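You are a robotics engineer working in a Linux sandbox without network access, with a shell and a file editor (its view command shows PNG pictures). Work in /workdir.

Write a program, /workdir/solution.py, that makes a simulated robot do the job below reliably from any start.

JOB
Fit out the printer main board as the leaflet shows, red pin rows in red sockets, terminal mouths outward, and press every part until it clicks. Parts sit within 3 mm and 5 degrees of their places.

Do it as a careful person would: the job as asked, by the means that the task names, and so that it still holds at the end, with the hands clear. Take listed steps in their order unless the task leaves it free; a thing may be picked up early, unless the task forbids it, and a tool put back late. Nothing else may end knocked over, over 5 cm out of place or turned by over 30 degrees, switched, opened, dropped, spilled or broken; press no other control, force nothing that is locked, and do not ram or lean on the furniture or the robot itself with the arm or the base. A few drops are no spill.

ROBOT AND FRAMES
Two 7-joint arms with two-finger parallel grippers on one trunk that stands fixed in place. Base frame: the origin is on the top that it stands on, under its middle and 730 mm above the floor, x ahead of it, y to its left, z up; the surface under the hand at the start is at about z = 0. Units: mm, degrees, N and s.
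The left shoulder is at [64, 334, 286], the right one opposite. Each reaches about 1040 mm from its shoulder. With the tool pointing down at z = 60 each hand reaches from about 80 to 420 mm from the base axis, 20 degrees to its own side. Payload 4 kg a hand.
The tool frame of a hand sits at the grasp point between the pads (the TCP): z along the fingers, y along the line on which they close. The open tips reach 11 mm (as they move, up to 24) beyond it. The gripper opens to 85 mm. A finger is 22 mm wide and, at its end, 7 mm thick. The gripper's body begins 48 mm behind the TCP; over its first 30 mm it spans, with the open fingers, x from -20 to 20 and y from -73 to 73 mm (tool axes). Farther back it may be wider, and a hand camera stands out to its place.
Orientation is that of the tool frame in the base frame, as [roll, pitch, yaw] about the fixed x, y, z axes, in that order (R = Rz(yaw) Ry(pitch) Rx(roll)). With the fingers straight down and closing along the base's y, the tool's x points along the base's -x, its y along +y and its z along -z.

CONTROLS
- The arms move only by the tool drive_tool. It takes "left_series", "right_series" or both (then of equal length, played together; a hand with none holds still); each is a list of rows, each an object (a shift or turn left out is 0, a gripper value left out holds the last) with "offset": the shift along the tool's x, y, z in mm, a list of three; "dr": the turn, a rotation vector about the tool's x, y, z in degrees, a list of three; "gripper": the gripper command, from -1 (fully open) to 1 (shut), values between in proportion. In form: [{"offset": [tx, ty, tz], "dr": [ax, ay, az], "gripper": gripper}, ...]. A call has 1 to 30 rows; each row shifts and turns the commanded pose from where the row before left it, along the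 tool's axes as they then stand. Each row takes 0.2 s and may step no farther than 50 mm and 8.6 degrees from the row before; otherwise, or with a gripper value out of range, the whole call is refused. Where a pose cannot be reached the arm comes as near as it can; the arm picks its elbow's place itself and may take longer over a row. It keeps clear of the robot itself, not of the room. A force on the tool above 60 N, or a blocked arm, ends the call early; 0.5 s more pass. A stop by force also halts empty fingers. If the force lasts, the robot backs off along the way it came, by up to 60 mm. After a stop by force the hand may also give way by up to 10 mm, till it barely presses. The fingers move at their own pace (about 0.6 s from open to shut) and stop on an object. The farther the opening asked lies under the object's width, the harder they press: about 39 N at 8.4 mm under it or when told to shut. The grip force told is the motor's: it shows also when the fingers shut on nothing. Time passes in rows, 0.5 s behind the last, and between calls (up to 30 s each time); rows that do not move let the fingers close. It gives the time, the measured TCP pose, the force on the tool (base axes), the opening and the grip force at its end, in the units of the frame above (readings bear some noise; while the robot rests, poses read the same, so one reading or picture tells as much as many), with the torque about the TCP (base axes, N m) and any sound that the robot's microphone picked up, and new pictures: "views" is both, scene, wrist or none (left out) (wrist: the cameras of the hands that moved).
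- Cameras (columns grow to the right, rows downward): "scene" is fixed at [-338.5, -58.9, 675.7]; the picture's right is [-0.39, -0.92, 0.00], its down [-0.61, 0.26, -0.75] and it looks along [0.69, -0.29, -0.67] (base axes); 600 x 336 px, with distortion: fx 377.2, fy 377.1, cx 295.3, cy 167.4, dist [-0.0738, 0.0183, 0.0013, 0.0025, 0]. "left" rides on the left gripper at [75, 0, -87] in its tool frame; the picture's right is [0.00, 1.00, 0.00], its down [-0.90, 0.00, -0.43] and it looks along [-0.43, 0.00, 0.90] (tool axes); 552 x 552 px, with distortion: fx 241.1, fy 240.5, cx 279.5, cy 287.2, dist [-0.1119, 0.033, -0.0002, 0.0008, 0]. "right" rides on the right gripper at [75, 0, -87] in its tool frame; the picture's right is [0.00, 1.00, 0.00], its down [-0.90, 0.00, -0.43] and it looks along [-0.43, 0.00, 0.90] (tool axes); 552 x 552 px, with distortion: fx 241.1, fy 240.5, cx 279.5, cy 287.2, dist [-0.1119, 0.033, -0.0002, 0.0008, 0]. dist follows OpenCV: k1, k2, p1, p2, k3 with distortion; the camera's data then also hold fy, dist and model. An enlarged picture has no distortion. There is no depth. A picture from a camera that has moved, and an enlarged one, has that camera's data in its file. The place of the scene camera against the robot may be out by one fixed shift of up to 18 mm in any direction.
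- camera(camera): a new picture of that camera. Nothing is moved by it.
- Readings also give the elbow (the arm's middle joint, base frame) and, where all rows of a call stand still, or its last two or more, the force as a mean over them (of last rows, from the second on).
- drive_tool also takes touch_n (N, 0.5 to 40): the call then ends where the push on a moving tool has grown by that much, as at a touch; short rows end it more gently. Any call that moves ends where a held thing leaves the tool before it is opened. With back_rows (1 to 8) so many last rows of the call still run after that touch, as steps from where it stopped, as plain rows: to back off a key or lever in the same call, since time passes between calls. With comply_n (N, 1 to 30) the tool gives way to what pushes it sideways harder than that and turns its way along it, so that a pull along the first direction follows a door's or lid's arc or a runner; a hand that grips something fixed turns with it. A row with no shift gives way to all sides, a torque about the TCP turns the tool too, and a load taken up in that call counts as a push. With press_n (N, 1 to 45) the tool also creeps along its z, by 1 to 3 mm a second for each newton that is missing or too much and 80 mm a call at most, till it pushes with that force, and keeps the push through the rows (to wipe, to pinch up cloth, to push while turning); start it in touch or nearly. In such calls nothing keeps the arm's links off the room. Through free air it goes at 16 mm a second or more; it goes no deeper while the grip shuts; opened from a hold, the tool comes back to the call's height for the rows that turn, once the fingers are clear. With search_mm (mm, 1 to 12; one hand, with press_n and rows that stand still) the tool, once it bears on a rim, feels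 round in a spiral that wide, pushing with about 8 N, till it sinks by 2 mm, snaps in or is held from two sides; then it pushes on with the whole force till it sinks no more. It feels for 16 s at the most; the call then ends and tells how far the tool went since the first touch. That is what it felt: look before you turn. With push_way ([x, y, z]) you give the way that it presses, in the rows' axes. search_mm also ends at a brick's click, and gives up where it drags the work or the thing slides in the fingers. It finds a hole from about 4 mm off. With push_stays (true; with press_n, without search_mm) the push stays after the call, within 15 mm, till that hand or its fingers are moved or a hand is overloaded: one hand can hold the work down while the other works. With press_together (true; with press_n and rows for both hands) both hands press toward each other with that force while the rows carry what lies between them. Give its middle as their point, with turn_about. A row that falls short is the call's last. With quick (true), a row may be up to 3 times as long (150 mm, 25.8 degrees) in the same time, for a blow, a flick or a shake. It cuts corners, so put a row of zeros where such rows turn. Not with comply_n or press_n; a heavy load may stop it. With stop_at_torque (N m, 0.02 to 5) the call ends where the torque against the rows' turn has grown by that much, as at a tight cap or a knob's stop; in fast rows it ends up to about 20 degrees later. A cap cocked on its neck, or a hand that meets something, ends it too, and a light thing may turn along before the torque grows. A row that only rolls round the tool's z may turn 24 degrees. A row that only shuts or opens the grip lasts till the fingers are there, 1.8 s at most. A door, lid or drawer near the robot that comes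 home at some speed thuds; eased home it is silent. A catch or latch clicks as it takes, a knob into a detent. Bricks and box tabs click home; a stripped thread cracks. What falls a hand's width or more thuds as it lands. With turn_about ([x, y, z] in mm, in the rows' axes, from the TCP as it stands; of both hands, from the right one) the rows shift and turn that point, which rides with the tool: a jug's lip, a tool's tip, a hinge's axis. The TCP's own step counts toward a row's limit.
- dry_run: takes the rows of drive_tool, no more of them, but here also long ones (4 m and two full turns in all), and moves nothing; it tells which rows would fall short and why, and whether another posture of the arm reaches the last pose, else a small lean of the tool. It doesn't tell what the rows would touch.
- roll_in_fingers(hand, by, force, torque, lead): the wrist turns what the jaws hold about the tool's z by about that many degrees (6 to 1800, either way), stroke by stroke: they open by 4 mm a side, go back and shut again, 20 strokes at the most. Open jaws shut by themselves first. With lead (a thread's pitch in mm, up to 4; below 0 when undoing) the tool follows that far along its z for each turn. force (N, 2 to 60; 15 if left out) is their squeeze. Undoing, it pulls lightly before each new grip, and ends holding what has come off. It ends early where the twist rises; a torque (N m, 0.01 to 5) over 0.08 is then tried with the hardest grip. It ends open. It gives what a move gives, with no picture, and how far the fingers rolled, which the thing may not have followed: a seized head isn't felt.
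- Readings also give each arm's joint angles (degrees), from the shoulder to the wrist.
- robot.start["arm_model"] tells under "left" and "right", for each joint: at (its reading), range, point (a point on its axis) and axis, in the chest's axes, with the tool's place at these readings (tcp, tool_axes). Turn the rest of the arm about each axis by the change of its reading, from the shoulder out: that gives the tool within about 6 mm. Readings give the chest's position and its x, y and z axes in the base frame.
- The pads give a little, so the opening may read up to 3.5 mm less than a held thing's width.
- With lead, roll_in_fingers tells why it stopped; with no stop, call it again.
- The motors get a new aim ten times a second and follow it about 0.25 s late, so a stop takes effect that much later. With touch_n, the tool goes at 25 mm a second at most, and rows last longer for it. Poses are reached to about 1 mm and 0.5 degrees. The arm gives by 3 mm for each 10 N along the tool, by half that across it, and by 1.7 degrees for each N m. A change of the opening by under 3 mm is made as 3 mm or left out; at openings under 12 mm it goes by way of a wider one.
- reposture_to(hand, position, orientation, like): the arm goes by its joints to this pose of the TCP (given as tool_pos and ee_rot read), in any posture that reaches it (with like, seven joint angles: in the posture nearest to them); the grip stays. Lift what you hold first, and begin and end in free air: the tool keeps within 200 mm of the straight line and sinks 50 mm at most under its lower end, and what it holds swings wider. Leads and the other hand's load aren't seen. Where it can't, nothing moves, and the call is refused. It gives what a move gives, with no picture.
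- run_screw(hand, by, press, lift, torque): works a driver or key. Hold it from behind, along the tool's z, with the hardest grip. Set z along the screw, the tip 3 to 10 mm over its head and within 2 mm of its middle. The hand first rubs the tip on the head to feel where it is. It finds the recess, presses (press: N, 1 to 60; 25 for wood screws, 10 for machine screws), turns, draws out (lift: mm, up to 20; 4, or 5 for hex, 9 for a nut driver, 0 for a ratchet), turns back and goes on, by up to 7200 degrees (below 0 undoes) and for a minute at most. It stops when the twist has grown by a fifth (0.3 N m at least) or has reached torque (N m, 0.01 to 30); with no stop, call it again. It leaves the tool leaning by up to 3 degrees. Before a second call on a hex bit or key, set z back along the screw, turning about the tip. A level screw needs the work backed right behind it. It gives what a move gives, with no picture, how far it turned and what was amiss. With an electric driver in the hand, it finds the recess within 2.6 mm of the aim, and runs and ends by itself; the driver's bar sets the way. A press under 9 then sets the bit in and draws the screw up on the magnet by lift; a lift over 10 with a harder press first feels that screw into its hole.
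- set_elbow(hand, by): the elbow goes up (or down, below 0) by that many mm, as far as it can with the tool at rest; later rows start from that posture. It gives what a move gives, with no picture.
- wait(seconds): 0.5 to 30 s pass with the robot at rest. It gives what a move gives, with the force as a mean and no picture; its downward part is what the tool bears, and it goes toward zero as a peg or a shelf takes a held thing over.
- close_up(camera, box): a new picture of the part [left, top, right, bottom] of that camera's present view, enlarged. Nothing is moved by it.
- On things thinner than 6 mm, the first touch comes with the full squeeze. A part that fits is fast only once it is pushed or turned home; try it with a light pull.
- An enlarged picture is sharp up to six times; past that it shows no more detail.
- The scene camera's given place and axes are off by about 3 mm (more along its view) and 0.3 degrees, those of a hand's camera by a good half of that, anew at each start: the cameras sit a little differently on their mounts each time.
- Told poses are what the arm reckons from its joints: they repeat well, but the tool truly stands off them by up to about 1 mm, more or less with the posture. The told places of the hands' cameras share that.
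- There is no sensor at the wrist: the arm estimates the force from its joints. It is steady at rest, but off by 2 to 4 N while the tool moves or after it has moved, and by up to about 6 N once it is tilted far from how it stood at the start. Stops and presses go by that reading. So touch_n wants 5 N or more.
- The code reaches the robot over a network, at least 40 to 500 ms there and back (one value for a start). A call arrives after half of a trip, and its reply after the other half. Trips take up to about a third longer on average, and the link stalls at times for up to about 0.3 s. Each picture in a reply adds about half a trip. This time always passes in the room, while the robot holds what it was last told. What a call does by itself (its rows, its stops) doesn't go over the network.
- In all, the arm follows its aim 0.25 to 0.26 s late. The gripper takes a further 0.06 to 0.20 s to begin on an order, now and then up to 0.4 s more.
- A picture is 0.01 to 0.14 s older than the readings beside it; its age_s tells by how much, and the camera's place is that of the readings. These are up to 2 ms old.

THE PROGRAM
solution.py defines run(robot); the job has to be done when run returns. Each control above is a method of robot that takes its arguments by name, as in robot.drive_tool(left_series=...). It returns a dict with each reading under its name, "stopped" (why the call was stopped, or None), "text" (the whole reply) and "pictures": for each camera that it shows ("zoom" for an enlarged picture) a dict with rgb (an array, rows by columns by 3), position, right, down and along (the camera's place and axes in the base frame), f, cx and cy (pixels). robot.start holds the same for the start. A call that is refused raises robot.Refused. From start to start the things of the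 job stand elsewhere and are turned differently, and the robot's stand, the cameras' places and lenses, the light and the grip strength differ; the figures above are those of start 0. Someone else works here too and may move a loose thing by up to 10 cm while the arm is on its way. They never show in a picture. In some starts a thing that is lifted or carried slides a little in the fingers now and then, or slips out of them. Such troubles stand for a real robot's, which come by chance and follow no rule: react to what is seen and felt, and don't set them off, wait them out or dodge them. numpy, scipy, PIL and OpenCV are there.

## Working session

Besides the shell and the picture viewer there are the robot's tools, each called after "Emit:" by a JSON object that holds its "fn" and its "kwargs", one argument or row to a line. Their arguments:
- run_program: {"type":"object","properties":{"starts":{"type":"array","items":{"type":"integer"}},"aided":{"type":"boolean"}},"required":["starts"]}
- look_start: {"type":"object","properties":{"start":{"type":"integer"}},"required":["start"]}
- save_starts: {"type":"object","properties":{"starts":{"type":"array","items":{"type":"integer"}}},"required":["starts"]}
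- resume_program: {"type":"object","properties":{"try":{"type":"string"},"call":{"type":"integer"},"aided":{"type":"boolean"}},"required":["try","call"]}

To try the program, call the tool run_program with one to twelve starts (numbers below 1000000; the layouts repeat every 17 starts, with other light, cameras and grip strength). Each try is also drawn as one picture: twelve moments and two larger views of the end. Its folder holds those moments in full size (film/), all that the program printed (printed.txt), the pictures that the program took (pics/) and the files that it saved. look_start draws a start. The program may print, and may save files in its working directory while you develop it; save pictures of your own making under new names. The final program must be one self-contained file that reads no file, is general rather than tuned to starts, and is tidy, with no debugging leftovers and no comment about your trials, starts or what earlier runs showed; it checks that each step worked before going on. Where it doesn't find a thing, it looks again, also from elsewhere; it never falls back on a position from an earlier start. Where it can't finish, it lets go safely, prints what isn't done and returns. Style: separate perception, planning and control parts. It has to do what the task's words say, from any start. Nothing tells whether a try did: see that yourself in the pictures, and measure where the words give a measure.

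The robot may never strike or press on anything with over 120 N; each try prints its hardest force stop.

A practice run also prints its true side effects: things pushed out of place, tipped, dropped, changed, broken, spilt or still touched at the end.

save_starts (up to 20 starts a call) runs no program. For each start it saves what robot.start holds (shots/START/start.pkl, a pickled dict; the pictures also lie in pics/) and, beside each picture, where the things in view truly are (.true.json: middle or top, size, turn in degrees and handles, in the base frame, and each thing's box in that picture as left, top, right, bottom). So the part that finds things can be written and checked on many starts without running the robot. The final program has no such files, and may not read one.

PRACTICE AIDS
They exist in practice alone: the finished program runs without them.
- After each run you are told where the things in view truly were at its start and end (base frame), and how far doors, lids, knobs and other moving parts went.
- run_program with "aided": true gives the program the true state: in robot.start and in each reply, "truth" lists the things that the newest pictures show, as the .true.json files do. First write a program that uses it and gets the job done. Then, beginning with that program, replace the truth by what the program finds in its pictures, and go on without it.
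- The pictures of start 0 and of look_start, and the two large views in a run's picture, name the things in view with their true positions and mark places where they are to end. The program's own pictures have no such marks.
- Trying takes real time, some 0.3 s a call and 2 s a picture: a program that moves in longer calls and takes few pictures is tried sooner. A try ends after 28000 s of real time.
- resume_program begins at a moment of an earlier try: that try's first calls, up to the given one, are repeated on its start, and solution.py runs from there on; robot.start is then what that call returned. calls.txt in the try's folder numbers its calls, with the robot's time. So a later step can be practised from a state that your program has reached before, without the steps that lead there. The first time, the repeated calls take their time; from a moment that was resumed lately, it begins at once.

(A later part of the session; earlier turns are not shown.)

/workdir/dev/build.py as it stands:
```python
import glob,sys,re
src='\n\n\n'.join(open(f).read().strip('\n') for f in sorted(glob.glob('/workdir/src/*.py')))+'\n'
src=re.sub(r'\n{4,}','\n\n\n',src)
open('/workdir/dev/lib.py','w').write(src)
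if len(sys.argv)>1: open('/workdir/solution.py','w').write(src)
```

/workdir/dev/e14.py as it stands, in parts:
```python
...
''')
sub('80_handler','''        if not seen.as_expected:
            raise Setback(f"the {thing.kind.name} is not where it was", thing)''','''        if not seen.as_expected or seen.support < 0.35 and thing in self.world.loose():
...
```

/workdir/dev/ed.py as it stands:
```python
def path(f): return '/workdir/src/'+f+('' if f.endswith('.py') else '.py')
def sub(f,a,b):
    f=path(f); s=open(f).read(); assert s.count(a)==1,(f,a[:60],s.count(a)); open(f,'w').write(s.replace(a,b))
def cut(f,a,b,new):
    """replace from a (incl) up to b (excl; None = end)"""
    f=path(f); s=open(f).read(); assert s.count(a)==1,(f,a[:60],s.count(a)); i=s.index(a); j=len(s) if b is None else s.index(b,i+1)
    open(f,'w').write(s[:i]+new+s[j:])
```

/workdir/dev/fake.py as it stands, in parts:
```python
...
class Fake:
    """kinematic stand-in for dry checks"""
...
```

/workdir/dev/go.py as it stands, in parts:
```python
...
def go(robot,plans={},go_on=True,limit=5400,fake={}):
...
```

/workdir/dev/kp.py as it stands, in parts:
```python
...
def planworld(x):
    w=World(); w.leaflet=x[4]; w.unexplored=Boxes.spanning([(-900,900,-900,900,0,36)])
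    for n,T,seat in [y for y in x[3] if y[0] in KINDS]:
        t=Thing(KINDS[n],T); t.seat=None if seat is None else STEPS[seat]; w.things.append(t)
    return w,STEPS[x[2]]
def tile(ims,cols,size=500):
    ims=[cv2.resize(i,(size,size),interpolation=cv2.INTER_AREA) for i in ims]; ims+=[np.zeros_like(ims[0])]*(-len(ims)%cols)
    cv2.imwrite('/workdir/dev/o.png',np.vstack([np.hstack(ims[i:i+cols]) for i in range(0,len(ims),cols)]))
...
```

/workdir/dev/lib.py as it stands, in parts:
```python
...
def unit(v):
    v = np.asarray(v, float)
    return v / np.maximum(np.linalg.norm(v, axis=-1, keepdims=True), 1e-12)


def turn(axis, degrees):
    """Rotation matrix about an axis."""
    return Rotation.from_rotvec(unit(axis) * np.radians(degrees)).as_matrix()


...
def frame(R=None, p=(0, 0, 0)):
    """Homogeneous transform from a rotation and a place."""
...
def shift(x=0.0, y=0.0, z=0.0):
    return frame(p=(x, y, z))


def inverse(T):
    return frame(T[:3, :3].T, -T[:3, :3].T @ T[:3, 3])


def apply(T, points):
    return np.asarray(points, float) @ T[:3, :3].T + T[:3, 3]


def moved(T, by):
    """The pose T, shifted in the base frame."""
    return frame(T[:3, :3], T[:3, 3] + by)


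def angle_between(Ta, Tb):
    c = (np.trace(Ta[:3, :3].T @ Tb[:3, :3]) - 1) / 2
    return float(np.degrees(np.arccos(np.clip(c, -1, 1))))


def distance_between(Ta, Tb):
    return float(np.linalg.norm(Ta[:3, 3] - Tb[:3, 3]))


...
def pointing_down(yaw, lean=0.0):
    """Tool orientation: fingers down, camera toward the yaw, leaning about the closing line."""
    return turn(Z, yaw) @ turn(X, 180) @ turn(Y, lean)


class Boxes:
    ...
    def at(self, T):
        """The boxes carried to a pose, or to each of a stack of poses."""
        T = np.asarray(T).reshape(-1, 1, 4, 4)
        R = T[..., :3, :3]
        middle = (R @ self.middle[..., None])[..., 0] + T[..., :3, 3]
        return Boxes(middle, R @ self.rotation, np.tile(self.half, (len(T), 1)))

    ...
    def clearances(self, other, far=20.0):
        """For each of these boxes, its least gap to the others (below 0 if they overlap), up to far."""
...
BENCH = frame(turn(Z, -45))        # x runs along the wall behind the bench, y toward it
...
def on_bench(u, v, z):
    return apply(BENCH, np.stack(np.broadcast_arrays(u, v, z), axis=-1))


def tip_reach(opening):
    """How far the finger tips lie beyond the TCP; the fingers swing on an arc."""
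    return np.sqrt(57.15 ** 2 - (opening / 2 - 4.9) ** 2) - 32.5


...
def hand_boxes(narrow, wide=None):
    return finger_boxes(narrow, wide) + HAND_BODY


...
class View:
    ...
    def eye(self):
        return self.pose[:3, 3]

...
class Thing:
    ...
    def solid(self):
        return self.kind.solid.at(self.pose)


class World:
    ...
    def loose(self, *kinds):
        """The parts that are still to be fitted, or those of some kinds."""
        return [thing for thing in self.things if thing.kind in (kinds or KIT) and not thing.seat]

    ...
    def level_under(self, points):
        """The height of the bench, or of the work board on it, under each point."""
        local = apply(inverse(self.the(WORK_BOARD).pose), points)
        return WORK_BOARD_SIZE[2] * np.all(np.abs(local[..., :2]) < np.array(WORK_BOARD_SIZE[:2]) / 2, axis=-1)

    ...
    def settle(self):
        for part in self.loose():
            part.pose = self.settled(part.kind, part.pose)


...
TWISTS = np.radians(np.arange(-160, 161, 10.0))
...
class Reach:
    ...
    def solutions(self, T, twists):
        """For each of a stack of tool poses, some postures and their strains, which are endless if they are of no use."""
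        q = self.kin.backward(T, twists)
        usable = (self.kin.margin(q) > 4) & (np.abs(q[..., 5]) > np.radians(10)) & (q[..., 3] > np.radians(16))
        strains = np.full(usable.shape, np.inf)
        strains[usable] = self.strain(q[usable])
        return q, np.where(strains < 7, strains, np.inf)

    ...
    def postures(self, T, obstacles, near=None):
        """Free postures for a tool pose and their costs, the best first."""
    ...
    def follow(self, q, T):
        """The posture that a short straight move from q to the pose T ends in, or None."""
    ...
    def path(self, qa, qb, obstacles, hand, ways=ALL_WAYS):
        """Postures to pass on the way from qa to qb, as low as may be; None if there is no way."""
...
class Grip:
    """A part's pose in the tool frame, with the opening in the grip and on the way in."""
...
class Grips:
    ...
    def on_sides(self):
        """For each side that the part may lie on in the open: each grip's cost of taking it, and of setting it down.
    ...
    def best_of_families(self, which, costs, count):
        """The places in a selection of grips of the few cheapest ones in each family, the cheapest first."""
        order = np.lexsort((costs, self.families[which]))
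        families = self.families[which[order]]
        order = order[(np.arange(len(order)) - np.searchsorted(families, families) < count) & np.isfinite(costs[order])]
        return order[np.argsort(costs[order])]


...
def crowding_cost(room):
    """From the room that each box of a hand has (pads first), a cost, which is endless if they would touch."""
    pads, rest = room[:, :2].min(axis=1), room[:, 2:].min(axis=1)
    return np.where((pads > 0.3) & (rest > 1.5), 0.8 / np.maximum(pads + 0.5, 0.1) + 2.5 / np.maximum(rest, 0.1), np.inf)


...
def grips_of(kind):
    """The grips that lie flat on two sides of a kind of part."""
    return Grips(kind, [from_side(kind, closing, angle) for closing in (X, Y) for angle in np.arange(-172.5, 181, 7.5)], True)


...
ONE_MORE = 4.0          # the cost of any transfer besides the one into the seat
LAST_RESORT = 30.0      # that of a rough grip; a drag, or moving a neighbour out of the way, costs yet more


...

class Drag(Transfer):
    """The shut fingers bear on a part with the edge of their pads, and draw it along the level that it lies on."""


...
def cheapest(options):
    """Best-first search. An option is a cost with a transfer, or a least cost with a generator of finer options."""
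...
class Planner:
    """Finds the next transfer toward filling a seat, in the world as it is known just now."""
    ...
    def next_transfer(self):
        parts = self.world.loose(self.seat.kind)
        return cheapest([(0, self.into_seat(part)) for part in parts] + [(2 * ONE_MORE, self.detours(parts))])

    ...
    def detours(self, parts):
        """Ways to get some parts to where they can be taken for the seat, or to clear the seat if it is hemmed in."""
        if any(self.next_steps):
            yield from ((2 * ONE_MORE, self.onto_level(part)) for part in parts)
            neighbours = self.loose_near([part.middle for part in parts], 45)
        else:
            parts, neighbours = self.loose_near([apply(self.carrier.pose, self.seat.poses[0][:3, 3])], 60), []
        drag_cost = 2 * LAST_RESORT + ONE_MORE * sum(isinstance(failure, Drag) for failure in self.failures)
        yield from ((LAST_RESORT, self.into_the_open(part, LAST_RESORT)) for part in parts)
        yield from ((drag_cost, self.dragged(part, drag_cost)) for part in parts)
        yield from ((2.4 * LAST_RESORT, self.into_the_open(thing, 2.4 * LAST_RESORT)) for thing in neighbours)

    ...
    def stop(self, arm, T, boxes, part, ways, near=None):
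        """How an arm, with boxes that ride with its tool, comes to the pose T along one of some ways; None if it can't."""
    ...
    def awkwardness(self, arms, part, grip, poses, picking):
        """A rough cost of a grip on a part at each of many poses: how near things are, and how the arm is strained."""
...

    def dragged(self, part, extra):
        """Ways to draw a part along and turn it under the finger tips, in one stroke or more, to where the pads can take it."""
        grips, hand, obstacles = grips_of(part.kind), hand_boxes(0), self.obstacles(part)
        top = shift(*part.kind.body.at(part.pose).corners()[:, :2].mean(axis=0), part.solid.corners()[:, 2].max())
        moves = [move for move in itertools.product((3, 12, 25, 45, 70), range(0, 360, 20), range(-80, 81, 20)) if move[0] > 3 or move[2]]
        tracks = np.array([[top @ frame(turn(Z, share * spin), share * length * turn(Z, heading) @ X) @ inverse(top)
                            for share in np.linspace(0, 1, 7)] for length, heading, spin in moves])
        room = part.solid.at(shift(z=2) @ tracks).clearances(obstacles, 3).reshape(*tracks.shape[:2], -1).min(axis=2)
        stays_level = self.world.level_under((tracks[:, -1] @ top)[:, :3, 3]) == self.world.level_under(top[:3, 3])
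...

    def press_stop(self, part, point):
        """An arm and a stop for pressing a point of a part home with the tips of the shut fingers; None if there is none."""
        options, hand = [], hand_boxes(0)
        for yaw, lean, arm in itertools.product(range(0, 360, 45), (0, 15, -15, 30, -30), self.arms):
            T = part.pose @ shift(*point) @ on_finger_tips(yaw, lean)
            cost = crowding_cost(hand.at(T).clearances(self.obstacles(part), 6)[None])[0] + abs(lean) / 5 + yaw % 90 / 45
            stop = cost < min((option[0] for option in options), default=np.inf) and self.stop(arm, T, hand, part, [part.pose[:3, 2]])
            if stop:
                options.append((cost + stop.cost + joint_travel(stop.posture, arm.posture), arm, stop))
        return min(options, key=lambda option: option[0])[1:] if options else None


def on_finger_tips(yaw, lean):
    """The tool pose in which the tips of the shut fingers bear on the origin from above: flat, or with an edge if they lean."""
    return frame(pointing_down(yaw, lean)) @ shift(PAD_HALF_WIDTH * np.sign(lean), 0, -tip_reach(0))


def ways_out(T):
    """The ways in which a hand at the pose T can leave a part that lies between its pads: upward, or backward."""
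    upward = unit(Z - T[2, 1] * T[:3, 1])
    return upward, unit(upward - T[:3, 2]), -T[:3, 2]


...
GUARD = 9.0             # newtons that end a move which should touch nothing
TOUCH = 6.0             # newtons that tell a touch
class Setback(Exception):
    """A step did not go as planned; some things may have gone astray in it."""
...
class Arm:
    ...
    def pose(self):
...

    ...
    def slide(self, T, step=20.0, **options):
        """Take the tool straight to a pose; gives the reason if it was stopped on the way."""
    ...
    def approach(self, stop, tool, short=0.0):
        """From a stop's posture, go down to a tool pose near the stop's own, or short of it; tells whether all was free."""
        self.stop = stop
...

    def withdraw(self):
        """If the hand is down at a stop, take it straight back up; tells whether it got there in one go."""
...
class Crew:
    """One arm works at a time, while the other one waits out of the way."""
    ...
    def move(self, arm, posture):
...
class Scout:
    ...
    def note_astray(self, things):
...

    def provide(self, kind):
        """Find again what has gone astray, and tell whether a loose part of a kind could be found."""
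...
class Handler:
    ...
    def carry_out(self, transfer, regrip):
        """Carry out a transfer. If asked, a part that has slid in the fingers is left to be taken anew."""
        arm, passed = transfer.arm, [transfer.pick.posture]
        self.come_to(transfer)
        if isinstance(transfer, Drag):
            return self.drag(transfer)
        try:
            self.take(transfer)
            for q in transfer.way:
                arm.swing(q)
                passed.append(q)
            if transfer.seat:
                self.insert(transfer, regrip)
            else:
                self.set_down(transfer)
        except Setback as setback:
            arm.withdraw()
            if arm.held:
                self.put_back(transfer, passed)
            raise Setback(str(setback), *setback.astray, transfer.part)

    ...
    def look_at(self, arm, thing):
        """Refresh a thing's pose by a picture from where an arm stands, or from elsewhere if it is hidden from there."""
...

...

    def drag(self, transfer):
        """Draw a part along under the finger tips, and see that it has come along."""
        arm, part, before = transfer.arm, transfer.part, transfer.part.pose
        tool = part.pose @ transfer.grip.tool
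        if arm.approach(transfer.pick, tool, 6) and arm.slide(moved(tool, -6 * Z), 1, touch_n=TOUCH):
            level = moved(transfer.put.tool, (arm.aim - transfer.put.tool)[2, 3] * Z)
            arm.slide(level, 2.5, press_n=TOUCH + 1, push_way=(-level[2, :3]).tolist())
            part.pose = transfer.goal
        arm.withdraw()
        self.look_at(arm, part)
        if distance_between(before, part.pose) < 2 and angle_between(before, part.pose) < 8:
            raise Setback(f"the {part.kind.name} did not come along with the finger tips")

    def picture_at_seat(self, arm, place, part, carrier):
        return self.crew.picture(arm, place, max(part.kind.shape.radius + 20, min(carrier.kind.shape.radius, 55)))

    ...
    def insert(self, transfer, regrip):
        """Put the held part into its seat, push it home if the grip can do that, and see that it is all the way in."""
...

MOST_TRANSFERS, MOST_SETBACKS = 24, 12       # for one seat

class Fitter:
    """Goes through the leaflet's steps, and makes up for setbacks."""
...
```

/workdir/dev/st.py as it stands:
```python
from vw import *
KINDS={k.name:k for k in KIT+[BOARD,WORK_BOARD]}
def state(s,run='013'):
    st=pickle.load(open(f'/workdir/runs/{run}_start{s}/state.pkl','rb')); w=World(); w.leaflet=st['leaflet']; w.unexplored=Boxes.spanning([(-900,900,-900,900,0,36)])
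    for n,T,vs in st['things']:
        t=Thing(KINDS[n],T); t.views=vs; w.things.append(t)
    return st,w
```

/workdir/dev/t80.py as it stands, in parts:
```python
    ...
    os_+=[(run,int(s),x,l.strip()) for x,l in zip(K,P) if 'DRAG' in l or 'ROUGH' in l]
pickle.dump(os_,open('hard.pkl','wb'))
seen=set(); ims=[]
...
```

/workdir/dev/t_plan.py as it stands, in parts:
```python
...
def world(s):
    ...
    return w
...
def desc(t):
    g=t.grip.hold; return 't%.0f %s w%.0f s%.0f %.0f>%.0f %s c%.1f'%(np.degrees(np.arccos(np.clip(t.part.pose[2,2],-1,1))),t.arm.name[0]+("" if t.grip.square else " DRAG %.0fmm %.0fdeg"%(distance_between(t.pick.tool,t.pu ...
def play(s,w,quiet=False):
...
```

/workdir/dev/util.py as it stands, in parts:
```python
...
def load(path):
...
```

View /workdir/dev/o.png

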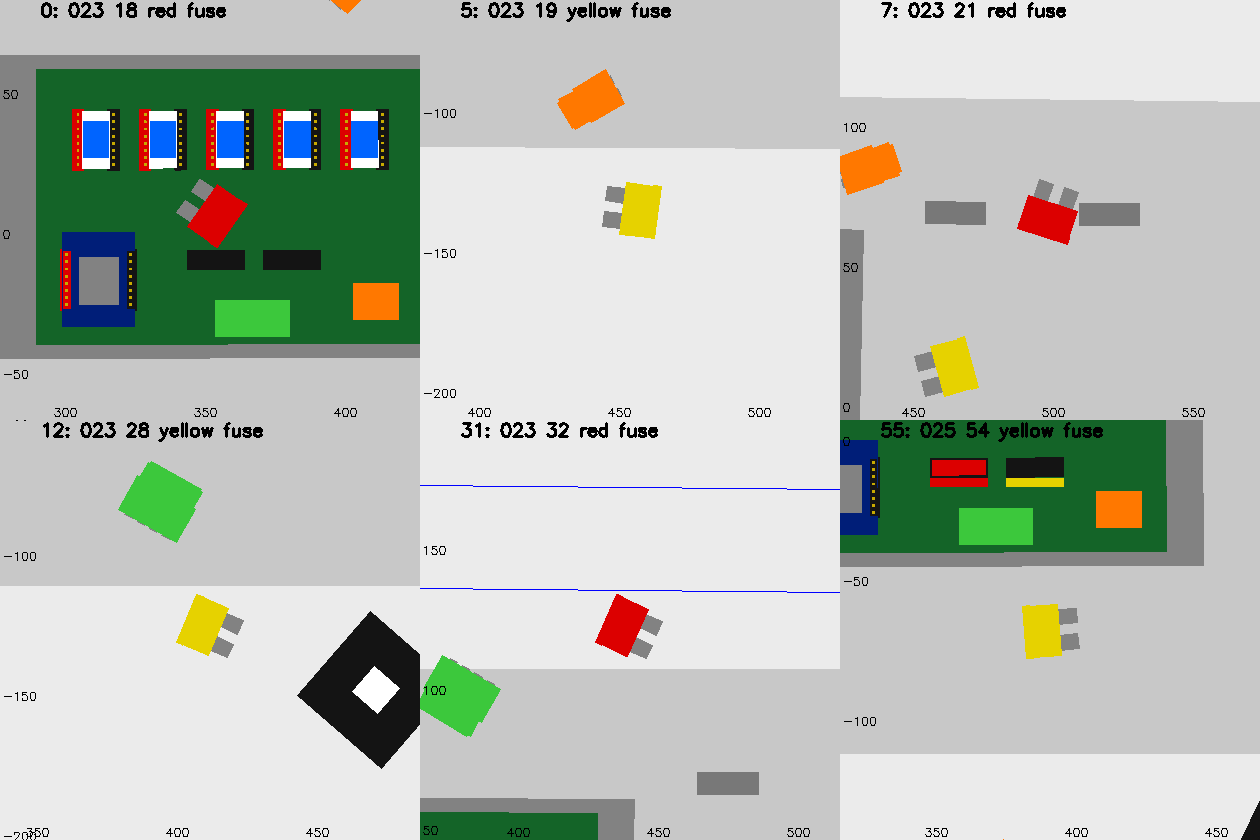

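```bash
cd /workdir/dev; export OMP_NUM_THREADS=1; rm -rf src_bak12; cp -r ../src src_bak12; cat > e16.py <<'EOF'
from ed import *
sub('55_plan','''LAST_RESORT = 30.0      # that of a rough grip; a drag, or moving a neighbour out of the way, costs yet more
''','''LAST_RESORT = 30.0      # that of a rough grip; a sweep, a drag, or moving a neighbour out of the way, costs yet more
SWEEP_HEIGHT, SWEEP_GAP = 1.3, 2.0      # of the finger tips above the level in a sweep, and from the part before and after it
''')
sub('55_plan','''class Drag(Transfer):
''','''class Sweep(Transfer):
    """The shut fingers come down beside a part, and push it along the level that it lies on."""


class Drag(Transfer):
''')
sub('55_plan','''        drag_cost = 2 * LAST_RESORT + ONE_MORE * sum(isinstance(failure, Drag) for failure in self.failures)
''','''        sweep_cost, drag_cost = (share * LAST_RESORT + ONE_MORE * sum(isinstance(failure, sort) for failure in self.failures)
                                 for sort, share in ((Sweep, 1.75), (Drag, 2)))
''')
sub('55_plan','''        yield from ((drag_cost, self.dragged''','''        yield from ((sweep_cost, self.swept(part, sweep_cost)) for part in parts)
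        yield from ((drag_cost, self.dragged''')
cut('55_plan','    def dragged(self','    def press_stop','''    def tracks(self, part, moves):
        """The best of some moves (length, heading and turn) of a part along its level, to where the pads can take it.

        Each comes with its cost, as a stack of transforms in the base frame.
        """
        grips, middle = grips_of(part.kind), shift(*part.kind.body.at(part.pose).corners().mean(axis=0))
        tracks = np.array([[middle @ frame(turn(Z, share * spin), share * length * turn(Z, heading) @ X) @ inverse(middle)
                            for share in np.linspace(0, 1, 7)] for length, heading, spin in moves])
        room = part.solid.at(shift(z=2) @ tracks).clearances(self.obstacles(part), 3).reshape(*tracks.shape[:2], -1).min(axis=2)
        stays_level = self.world.level_under((tracks[:, -1] @ middle)[:, :3, 3]) == self.world.level_under(middle[:3, 3])
        free = stays_level & (room.min(axis=1) > np.minimum(room[:, 0], 1) - 1.5)
        if not free.any():
            return []
        tracks, costs = tracks[free], np.abs(moves)[free] @ (1 / 50, 0, 1 / 60) + np.maximum(2 - room[free], 0).mean(axis=1)
        taking = grips.costs + grips.on_sides[np.argmax(np.array(part.kind.rests) @ part.pose[2, :3])][0]
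        costs += np.min([taking[i] + self.awkwardness(self.arms, part, grips[i], tracks[:, -1] @ part.pose, True)
                         for i in grips.best_of_families(grips.every, taking, 1)[:24]], axis=0)
        return [(costs[i], tracks[i]) for i in np.argsort(costs)[:12]]

    def strokes(self, sort, part, tools, track, least):
        """Sweeps or drags that take the shut fingers along a track, from one of some tool poses with their costs."""
        hand, obstacles = hand_boxes(0), self.obstacles(part)

        def by_arm(arm, tool, cost):
            pick = self.stop(arm, tool, hand, part, [Z])
            put = pick and self.stop(arm, track[-1] @ tool, hand, part, [Z], pick.posture)
            if put and arm.reach.follow(pick.posture, moved(put.tool, pick.height * Z)) is not None:
                stroke = sort(arm, part, Grip(inverse(tool) @ part.pose, 0, 0, False), pick, put, track[-1] @ part.pose, cost)
                yield stroke.cost, stroke

        for extra, tool in tools:
            room = hand.at(track @ tool).clearances(obstacles, 6).reshape(len(track), -1) + 1.5
            repeats = sum(isinstance(failure, sort) and angle_between(failure.pick.tool, tool) < 25 for failure in self.failures)
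            cost = least + extra + crowding_cost(room).max() / 2 + ONE_MORE * repeats
            for arm in self.arms:
                yield cost, by_arm(arm, tool, cost)

    def swept(self, part, extra):
        """Ways to push a part along by one of its sides, with the pads flat on that."""
        corners, body = part.kind.shape.boxes.at(part.pose).corners(), part.kind.body.at(part.pose).corners()
        middle = (*body[:, :2].mean(axis=0), corners[:, 2].min() + SWEEP_HEIGHT + tip_reach(0))
        hand = hand_boxes(0)
        facing = hand[hand.middle[:, 2] + hand.half[:, 2] > middle[2] - corners[:, 2].max()]
        for way in (sign * unit(axis * (1, 1, 0)) for axis in part.pose[:3, :3].T if abs(axis[2]) < 0.4 for sign in (1, -1)):
            heading, tools = np.degrees(np.arctan2(way[1], way[0])), []
            behind, pins = ((middle - corners) @ way).max(), (body @ way).min() - (corners @ way).min() > 2
            for yaw, aside in itertools.product(range(0, 360, 90), (0, -3, 3)):
                R = pointing_down(heading + yaw)
                back = behind + SWEEP_GAP + (facing.corners() @ R.T @ way).max()
                tools.append((4 * pins + abs(aside) / 2, frame(R, middle - back * way + aside * np.cross(Z, way))))
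            moves = [(length, heading + off, spin) for length in (12, 25, 45, 70) for off in range(-24, 25, 8)
                     for spin in (0, -15, 15) if abs(off - spin) < 25]
            yield from ((extra + cost, self.strokes(Sweep, part, tools, track, extra + cost)) for cost, track in self.tracks(part, moves))

    def dragged(self, part, extra):
        """Ways to draw a part along and turn it under the finger tips, in one stroke or more."""
        top = shift(*part.kind.body.at(part.pose).corners()[:, :2].mean(axis=0), part.solid.corners()[:, 2].max())
        tools = [(abs(lean) / 15, top @ on_finger_tips(yaw, lean)) for yaw in range(0, 360, 15) for lean in (12, -12, 20, -20, 32, -32)]
        moves = [move for move in itertools.product((3, 12, 25, 45, 70), range(0, 360, 20), range(-80, 81, 20)) if move[0] > 3 or move[2]]
        for (cost, track), count in itertools.product(self.tracks(part, moves), (1, 2, 3)):
            cost += extra + ONE_MORE * (count - 1)
            yield cost, self.strokes(Drag, part, tools, track[:1 + 6 // count], cost)

''')
sub('80_handler','''        if isinstance(transfer, Drag):
            return self.drag(transfer)
''','''        if isinstance(transfer, (Sweep, Drag)):
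            return self.slide_along(transfer)
''')
cut('80_handler','    def drag(self','    def picture_at_seat','''    def sweep(self, transfer, tool):
        """Push a part along from the side, and take the fingers off it again; tells whether they got down beside it."""
        arm, end = transfer.arm, transfer.put.tool
        if not arm.approach(transfer.pick, moved(tool, (end - tool)[2, 3] * Z)):
            return False
        way = unit((end - arm.aim)[:3, 3])
        arm.slide(moved(end, SWEEP_GAP * way), 2.5, touch_n=GUARD)
        arm.slide(moved(arm.aim, -SWEEP_GAP * way))
        return True

    def drag(self, transfer, tool):
        """Draw a part along under the finger tips; tells whether they got down onto it."""
        arm, end = transfer.arm, transfer.put.tool
        if not (arm.approach(transfer.pick, tool, 6) and arm.slide(moved(tool, -6 * Z), 1, touch_n=TOUCH)):
            return False
        arm.slide(moved(end, (arm.aim - end)[2, 3] * Z), 2.5, press_n=TOUCH + 1, push_way=(-end[2, :3]).tolist())
        return True

    def slide_along(self, transfer):
        """Sweep or drag a part, and see that it has come along."""
        arm, part, before = transfer.arm, transfer.part, transfer.part.pose
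        if (self.sweep if isinstance(transfer, Sweep) else self.drag)(transfer, part.pose @ transfer.grip.tool):
            part.pose = transfer.goal
        arm.withdraw()
        self.look_at(arm, part)
        if distance_between(before, part.pose) < 2 and angle_between(before, part.pose) < 8:
            raise Setback(f"the {part.kind.name} did not come along with the finger tips")

''')
sub('90_job','MOST_TRANSFERS, MOST_SETBACKS = 24, 12 ','MOST_TRANSFERS, MOST_SETBACKS = 40, 20 ')
EOF
python3 e16.py; cd ..; python3 dev/build.py; cd dev; sed -i 's/" DRAG %.0fmm %.0fdeg"%(distance_between/" %s %.0fmm %.0fdeg"%(type(t).__name__.upper(),distance_between/; s/if isinstance(t,Drag) else/if isinstance(t,(Drag,Sweep)) else/' t_plan.py
cat > t81.py <<'EOF'
from top import *
from kp import *
import re
H=pickle.load(open('hard.pkl','rb')); ims=[]
for i in map(int,sys.argv[1:]):
    run,s,x,l=H[i]; w,seat=planworld(x); c=Crew(Fake(s%17),w); t0=time.time(); t=Planner(c,seat).next_transfer(); print(i,run,s,t and desc(t),'%.0fs'%(time.time()-t0),flush=True)
    im=top(w,apply(inverse(BENCH),t.part.middle),75,420,t.grip.hand(True)[:4].at([t.pick.tool,t.put.tool])+t.part.kind.solid.at(t.goal)); cv2.putText(im,desc(t),(30,16),0,0.45,(0,0,0),1); ims.append(im)
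tile(ims,3,420)
EOF
python3 t81.py 0 5 7 12 31 55
```

```text
0 023 18 t78 l DRAG 4mm 60deg w0 s85 -20>-20 [363  23] c70.1 12s
5 023 19 t87 l DRAG 25mm 0deg w0 s98 12>12 [ 431 -149] c67.7 6s
7 023 21 t87 r SWEEP 24mm 15deg w0 s87 -0>-0 [500 106] c59.3 1s
12 023 28 t87 l DRAG 25mm 0deg w0 s85 -12>-12 [ 423 -153] c66.6 4s
31 023 32 t87 l DRAG 8mm 30deg w0 s92 32>32 [443 117] c74.5 2s
55 025 54 t87 l SWEEP 25mm 0deg w0 s87 -0>-0 [428 -74] c58.0 1s
```

View /workdir/dev/o.png

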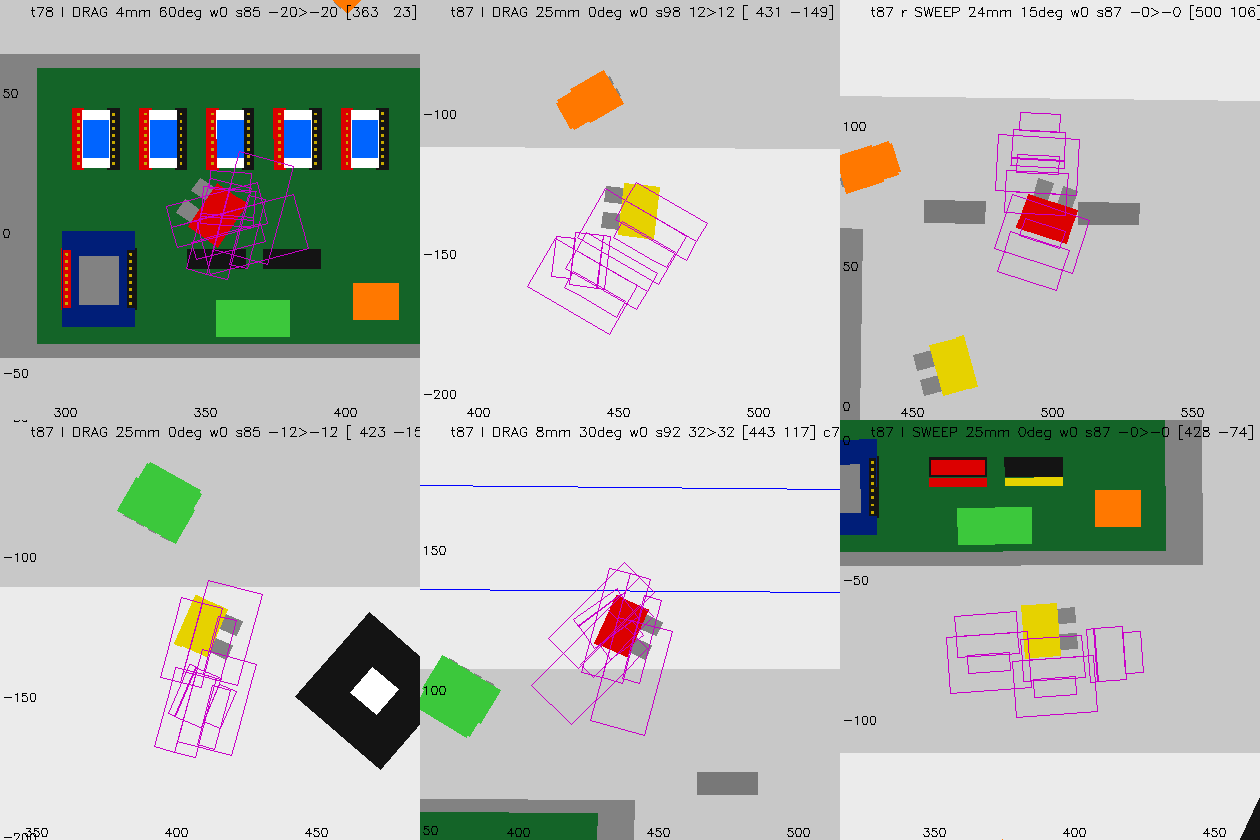

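```bash
cd /workdir/dev; export OMP_NUM_THREADS=1; cat > t82.py <<'EOF'
from top import *
from kp import *
H=pickle.load(open('hard.pkl','rb'))
run,s,x,l=H[int(sys.argv[1])]; w,seat=planworld(x); c=Crew(Fake(s%17),w); P=Planner(c,seat); part=w.loose(seat.kind)[0]
for cost,g in P.swept(part,0):
    if np.isfinite(cost):
        o=list(g); fin=[(c_,gg) for c_,gg in o if np.isfinite(c_)]
        print('%.1f'%cost,len(fin),sum(len(list(gg)) for c_,gg in fin),'%.1f'%min(c_ for c_,_ in o))
    else: print('inf',end=' ')
print(part.kind.shape.boxes.at(part.pose).corners()[:,2].min())
EOF
python3 t82.py 5
```

```text
inf inf inf inf inf inf inf inf 6.7 0 0 inf
6.7 0 0 inf
6.7 0 0 inf
6.7 0 0 inf
6.8 0 0 inf
6.8 0 0 inf
6.9 0 0 inf
6.9 0 0 inf
6.9 0 0 inf
6.9 0 0 inf
7.0 0 0 inf
7.1 0 0 inf
6.9 24 0 11.2
6.9 24 0 11.2
7.0 24 0 11.3
7.1 24 0 11.4
7.2 24 0 11.4
7.2 24 0 11.5
7.3 24 0 11.6
7.4 24 0 11.6
7.7 24 0 12.0
7.8 24 0 12.1
7.8 24 0 12.1
7.9 24 0 12.2
6.3 24 0 6.6
6.5 24 0 6.8
7.1 24 0 7.4
7.3 24 0 7.6
8.1 24 0 8.3
12.0 24 0 12.3
12.3 18 0 12.6
12.7 18 0 12.9
12.9 18 0 13.1
12.9 18 0 13.2
inf inf 0.0
```

```bash
cd /workdir/dev; export OMP_NUM_THREADS=1; cat > e17.py <<'EOF'
from ed import *
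cut('55_plan','    def swept(self','    def dragged(self','''    def swept(self, part, extra):
        """Ways to push a part along by one of its sides, with the pads flat on that."""
        corners, body = part.kind.shape.boxes.at(part.pose).corners(), part.kind.body.at(part.pose).corners()
        for way in (sign * unit(axis * (1, 1, 0)) for axis in part.pose[:3, :3].T if abs(axis[2]) < 0.4 for sign in (1, -1)):
            heading, across = np.degrees(np.arctan2(way[1], way[0])), np.cross(Z, way)
            foot = ((corners @ way).min() - SWEEP_GAP) * way + (body @ across).mean() * across + (corners[:, 2].min() + SWEEP_HEIGHT) * Z
            on_pins = (body @ way).min() - (corners @ way).min() > 2
            tilts = (0, np.eye(3)), (1, turn(across, 12)), (2, turn(way, 8)), (2, turn(way, -8))
            tools = [(4 * on_pins + abs(aside) / 2 + cost,
                      pushing(tilt @ pointing_down(heading + yaw), foot + aside * across, way, np.ptp(corners[:, 2])))
                     for yaw in range(0, 360, 90) for aside in (0, -3, 3) for cost, tilt in tilts]
            moves = [(length, heading + off, spin) for length in (12, 25, 45, 70) for off in range(-24, 25, 8)
                     for spin in (0, -15, 15) if abs(off - spin) < 25]
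            yield from ((extra + cost, self.strokes(Sweep, part, tools, track, extra + cost)) for cost, track in self.tracks(part, moves))

''')
sub('55_plan','''def ways_out(T):''','''def pushing(R, foot, way, height):
    """The tool pose, turned by R, in which the shut fingers stand just behind a foot as seen along a way, up to a height above it."""
    points = (hand_boxes(0).corners() - tip_reach(0) * Z) @ R.T
    low = points[points[:, 2] < points[:, 2].min() + height]
    return frame(R, foot - (low @ way).max() * way - low[:, 2].min() * Z) @ shift(z=-tip_reach(0))


def ways_out(T):''')
EOF
python3 e17.py; cd ..; python3 dev/build.py; cd dev; python3 t81.py 5 7 55 56 58 49; grep -n "def restore" -A22 log.py; ls worlds
```

```text
5 023 19 t87 l DRAG 25mm 0deg w0 s98 12>12 [ 431 -149] c67.7 9s
7 023 21 t87 r SWEEP 24mm 15deg w0 s87 -0>-0 [500 106] c59.3 2s
55 025 54 t87 l SWEEP 25mm 0deg w0 s87 -0>-0 [428 -74] c58.0 2s
56 025 54 t87 l SWEEP 25mm 0deg w0 s87 -0>-0 [429 -75] c57.9 2s
58 025 54 t87 l SWEEP 25mm 0deg w0 s87 -0>-0 [428 -77] c57.8 2s
49 024 45 t87 l DRAG 25mm 0deg w0 s85 -12>-12 [ 423 -153] c67.1 3s
47:def restore(robot,s):
48-    from st import state
49-    from t_plan import world
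50-    w=world(s); c=Crew(robot,w)
51-    if s==9: errs={h:e[0] for h,e in state(9)[0]['arms'].items()}
52-    else:
53-        cal={**pickle.load(open('/workdir/dev/cal_0.pkl','rb')),**pickle.load(open('/workdir/dev/cal_8.pkl','rb'))}; errs={h:cal[s,h][0] for h in HANDS}
54-    for h,a in c.arms.items(): a.mount_error=errs[h]
55-    return w,c
0.pkl
1.pkl
10.pkl
11.pkl
12.pkl
13.pkl
14.pkl
15.pkl
16.pkl
2.pkl
3.pkl
4.pkl
5.pkl
6.pkl
7.pkl
8.pkl
9.pkl
```

```bash
cd /workdir/dev; export OMP_NUM_THREADS=1; cat > t83.py <<'EOF'
from top import *
from kp import *
H=pickle.load(open('hard.pkl','rb'))
run,s,x,l=H[5]; w,seat=planworld(x); c=Crew(Fake(s%17),w); P=Planner(c,seat); part=w.loose(seat.kind)[0]
for du in (0,22):
  for arm in P.arms:
    for lean in (0,12,-12):
        out=''
        for yaw in range(0,360,30):
            T=frame(pointing_down(yaw,lean),on_bench(458+du,-133,26)); q,_=arm.reach.postures(T,c.obstacles(arm,part)); st=P.stop(arm,T,hand_boxes(0),part,[Z])
            out+=' %d/%d/%d'%(np.isfinite(arm.reach.solutions(T,TWISTS)[1]).sum(),len(q),bool(st))
        print(du,arm.name,lean,out)
EOF
python3 t83.py
```

```text
0 left 0  0/0/0 0/0/0 0/0/0 0/0/0 0/0/0 0/0/0 0/0/0 0/0/0 0/0/0 0/0/0 0/0/0 0/0/0
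0 left 12  0/0/0 0/0/0 0/0/0 0/0/0 0/0/0 0/0/0 0/0/0 0/0/0 63/63/1 51/51/1 51/41/1 57/0/0
0 left -12  0/0/0 0/0/0 63/63/1 51/51/1 51/41/0 57/0/0 0/0/0 0/0/0 0/0/0 0/0/0 0/0/0 0/0/0
0 right 0  0/0/0 0/0/0 0/0/0 0/0/0 0/0/0 0/0/0 0/0/0 0/0/0 0/0/0 0/0/0 0/0/0 0/0/0
0 right 12  0/0/0 0/0/0 0/0/0 0/0/0 0/0/0 14/14/1 0/0/0 0/0/0 0/0/0 0/0/0 0/0/0 0/0/0
0 right -12  0/0/0 0/0/0 0/0/0 0/0/0 0/0/0 0/0/0 0/0/0 0/0/0 0/0/0 0/0/0 0/0/0 14/14/1
22 left 0  0/0/0 0/0/0 0/0/0 0/0/0 0/0/0 0/0/0 0/0/0 0/0/0 0/0/0 0/0/0 0/0/0 0/0/0
22 left 12  0/0/0 0/0/0 0/0/0 0/0/0 0/0/0 0/0/0 0/0/0 0/0/0 0/0/0 52/52/1 50/50/1 0/0/0
22 left -12  0/0/0 0/0/0 0/0/0 52/52/1 50/50/1 0/0/0 0/0/0 0/0/0 0/0/0 0/0/0 0/0/0 0/0/0
22 right 0  0/0/0 0/0/0 0/0/0 0/0/0 0/0/0 0/0/0 0/0/0 0/0/0 0/0/0 0/0/0 0/0/0 0/0/0
22 right 12  0/0/0 0/0/0 0/0/0 0/0/0 44/44/1 58/58/1 48/48/1 0/0/0 0/0/0 0/0/0 0/0/0 0/0/0
22 right -12  48/48/1 0/0/0 0/0/0 0/0/0 0/0/0 0/0/0 0/0/0 0/0/0 0/0/0 0/0/0 44/44/1 59/59/1
```

```bash
cd /workdir/dev; cat > sw.py <<'EOF'
import sys; sys.path.insert(0,'/workdir/dev')
from go import *
import go as G
def sweeps(robot):
    def fill(f,seat):
        fails=[]
        for k in range(4 if 'fuse' in seat.kind.name else 2):
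            try:
                f.scout.provide(seat.kind); f.world.settle(); P=Planner(f.crew,seat,fails); part=f.world.loose(seat.kind)[0]
                t=cheapest([(0,P.swept(part,0))])
                if not t: print(seat.kind.name,'none'); return
                fails.append(t); before=part.pose; way=unit((t.put.tool-t.pick.tool)[:3,3])
                msg='%s %s way in part %s tool %s'%(seat.kind.name[:6],desc(t),(way@before[:3,:3]).round(1),(way@t.pick.tool[:3,:3]).round(1))
                f.handler.carry_out(t,True)
                print(msg,'-> off %.1f mm %.0f deg'%(np.linalg.norm(part.middle-apply(t.goal,part.kind.shape.middle)),angle_between(part.pose,t.goal)))
            except Setback as e: print(msg,'SETBACK',e); f.scout.note_astray(e.astray)
    Fitter.fill=fill
    go(robot,{3:[7,6,8],4:[6,7,0],1:[7,9,5],11:[6,7]})
EOF
cat > ../solution.py <<'EOF'
import sys; sys.path.insert(0,'/workdir/dev')
from sw import sweeps
def run(robot): sweeps(robot)
EOF
python3 -c "import sw"
```

```text
(no output)
```

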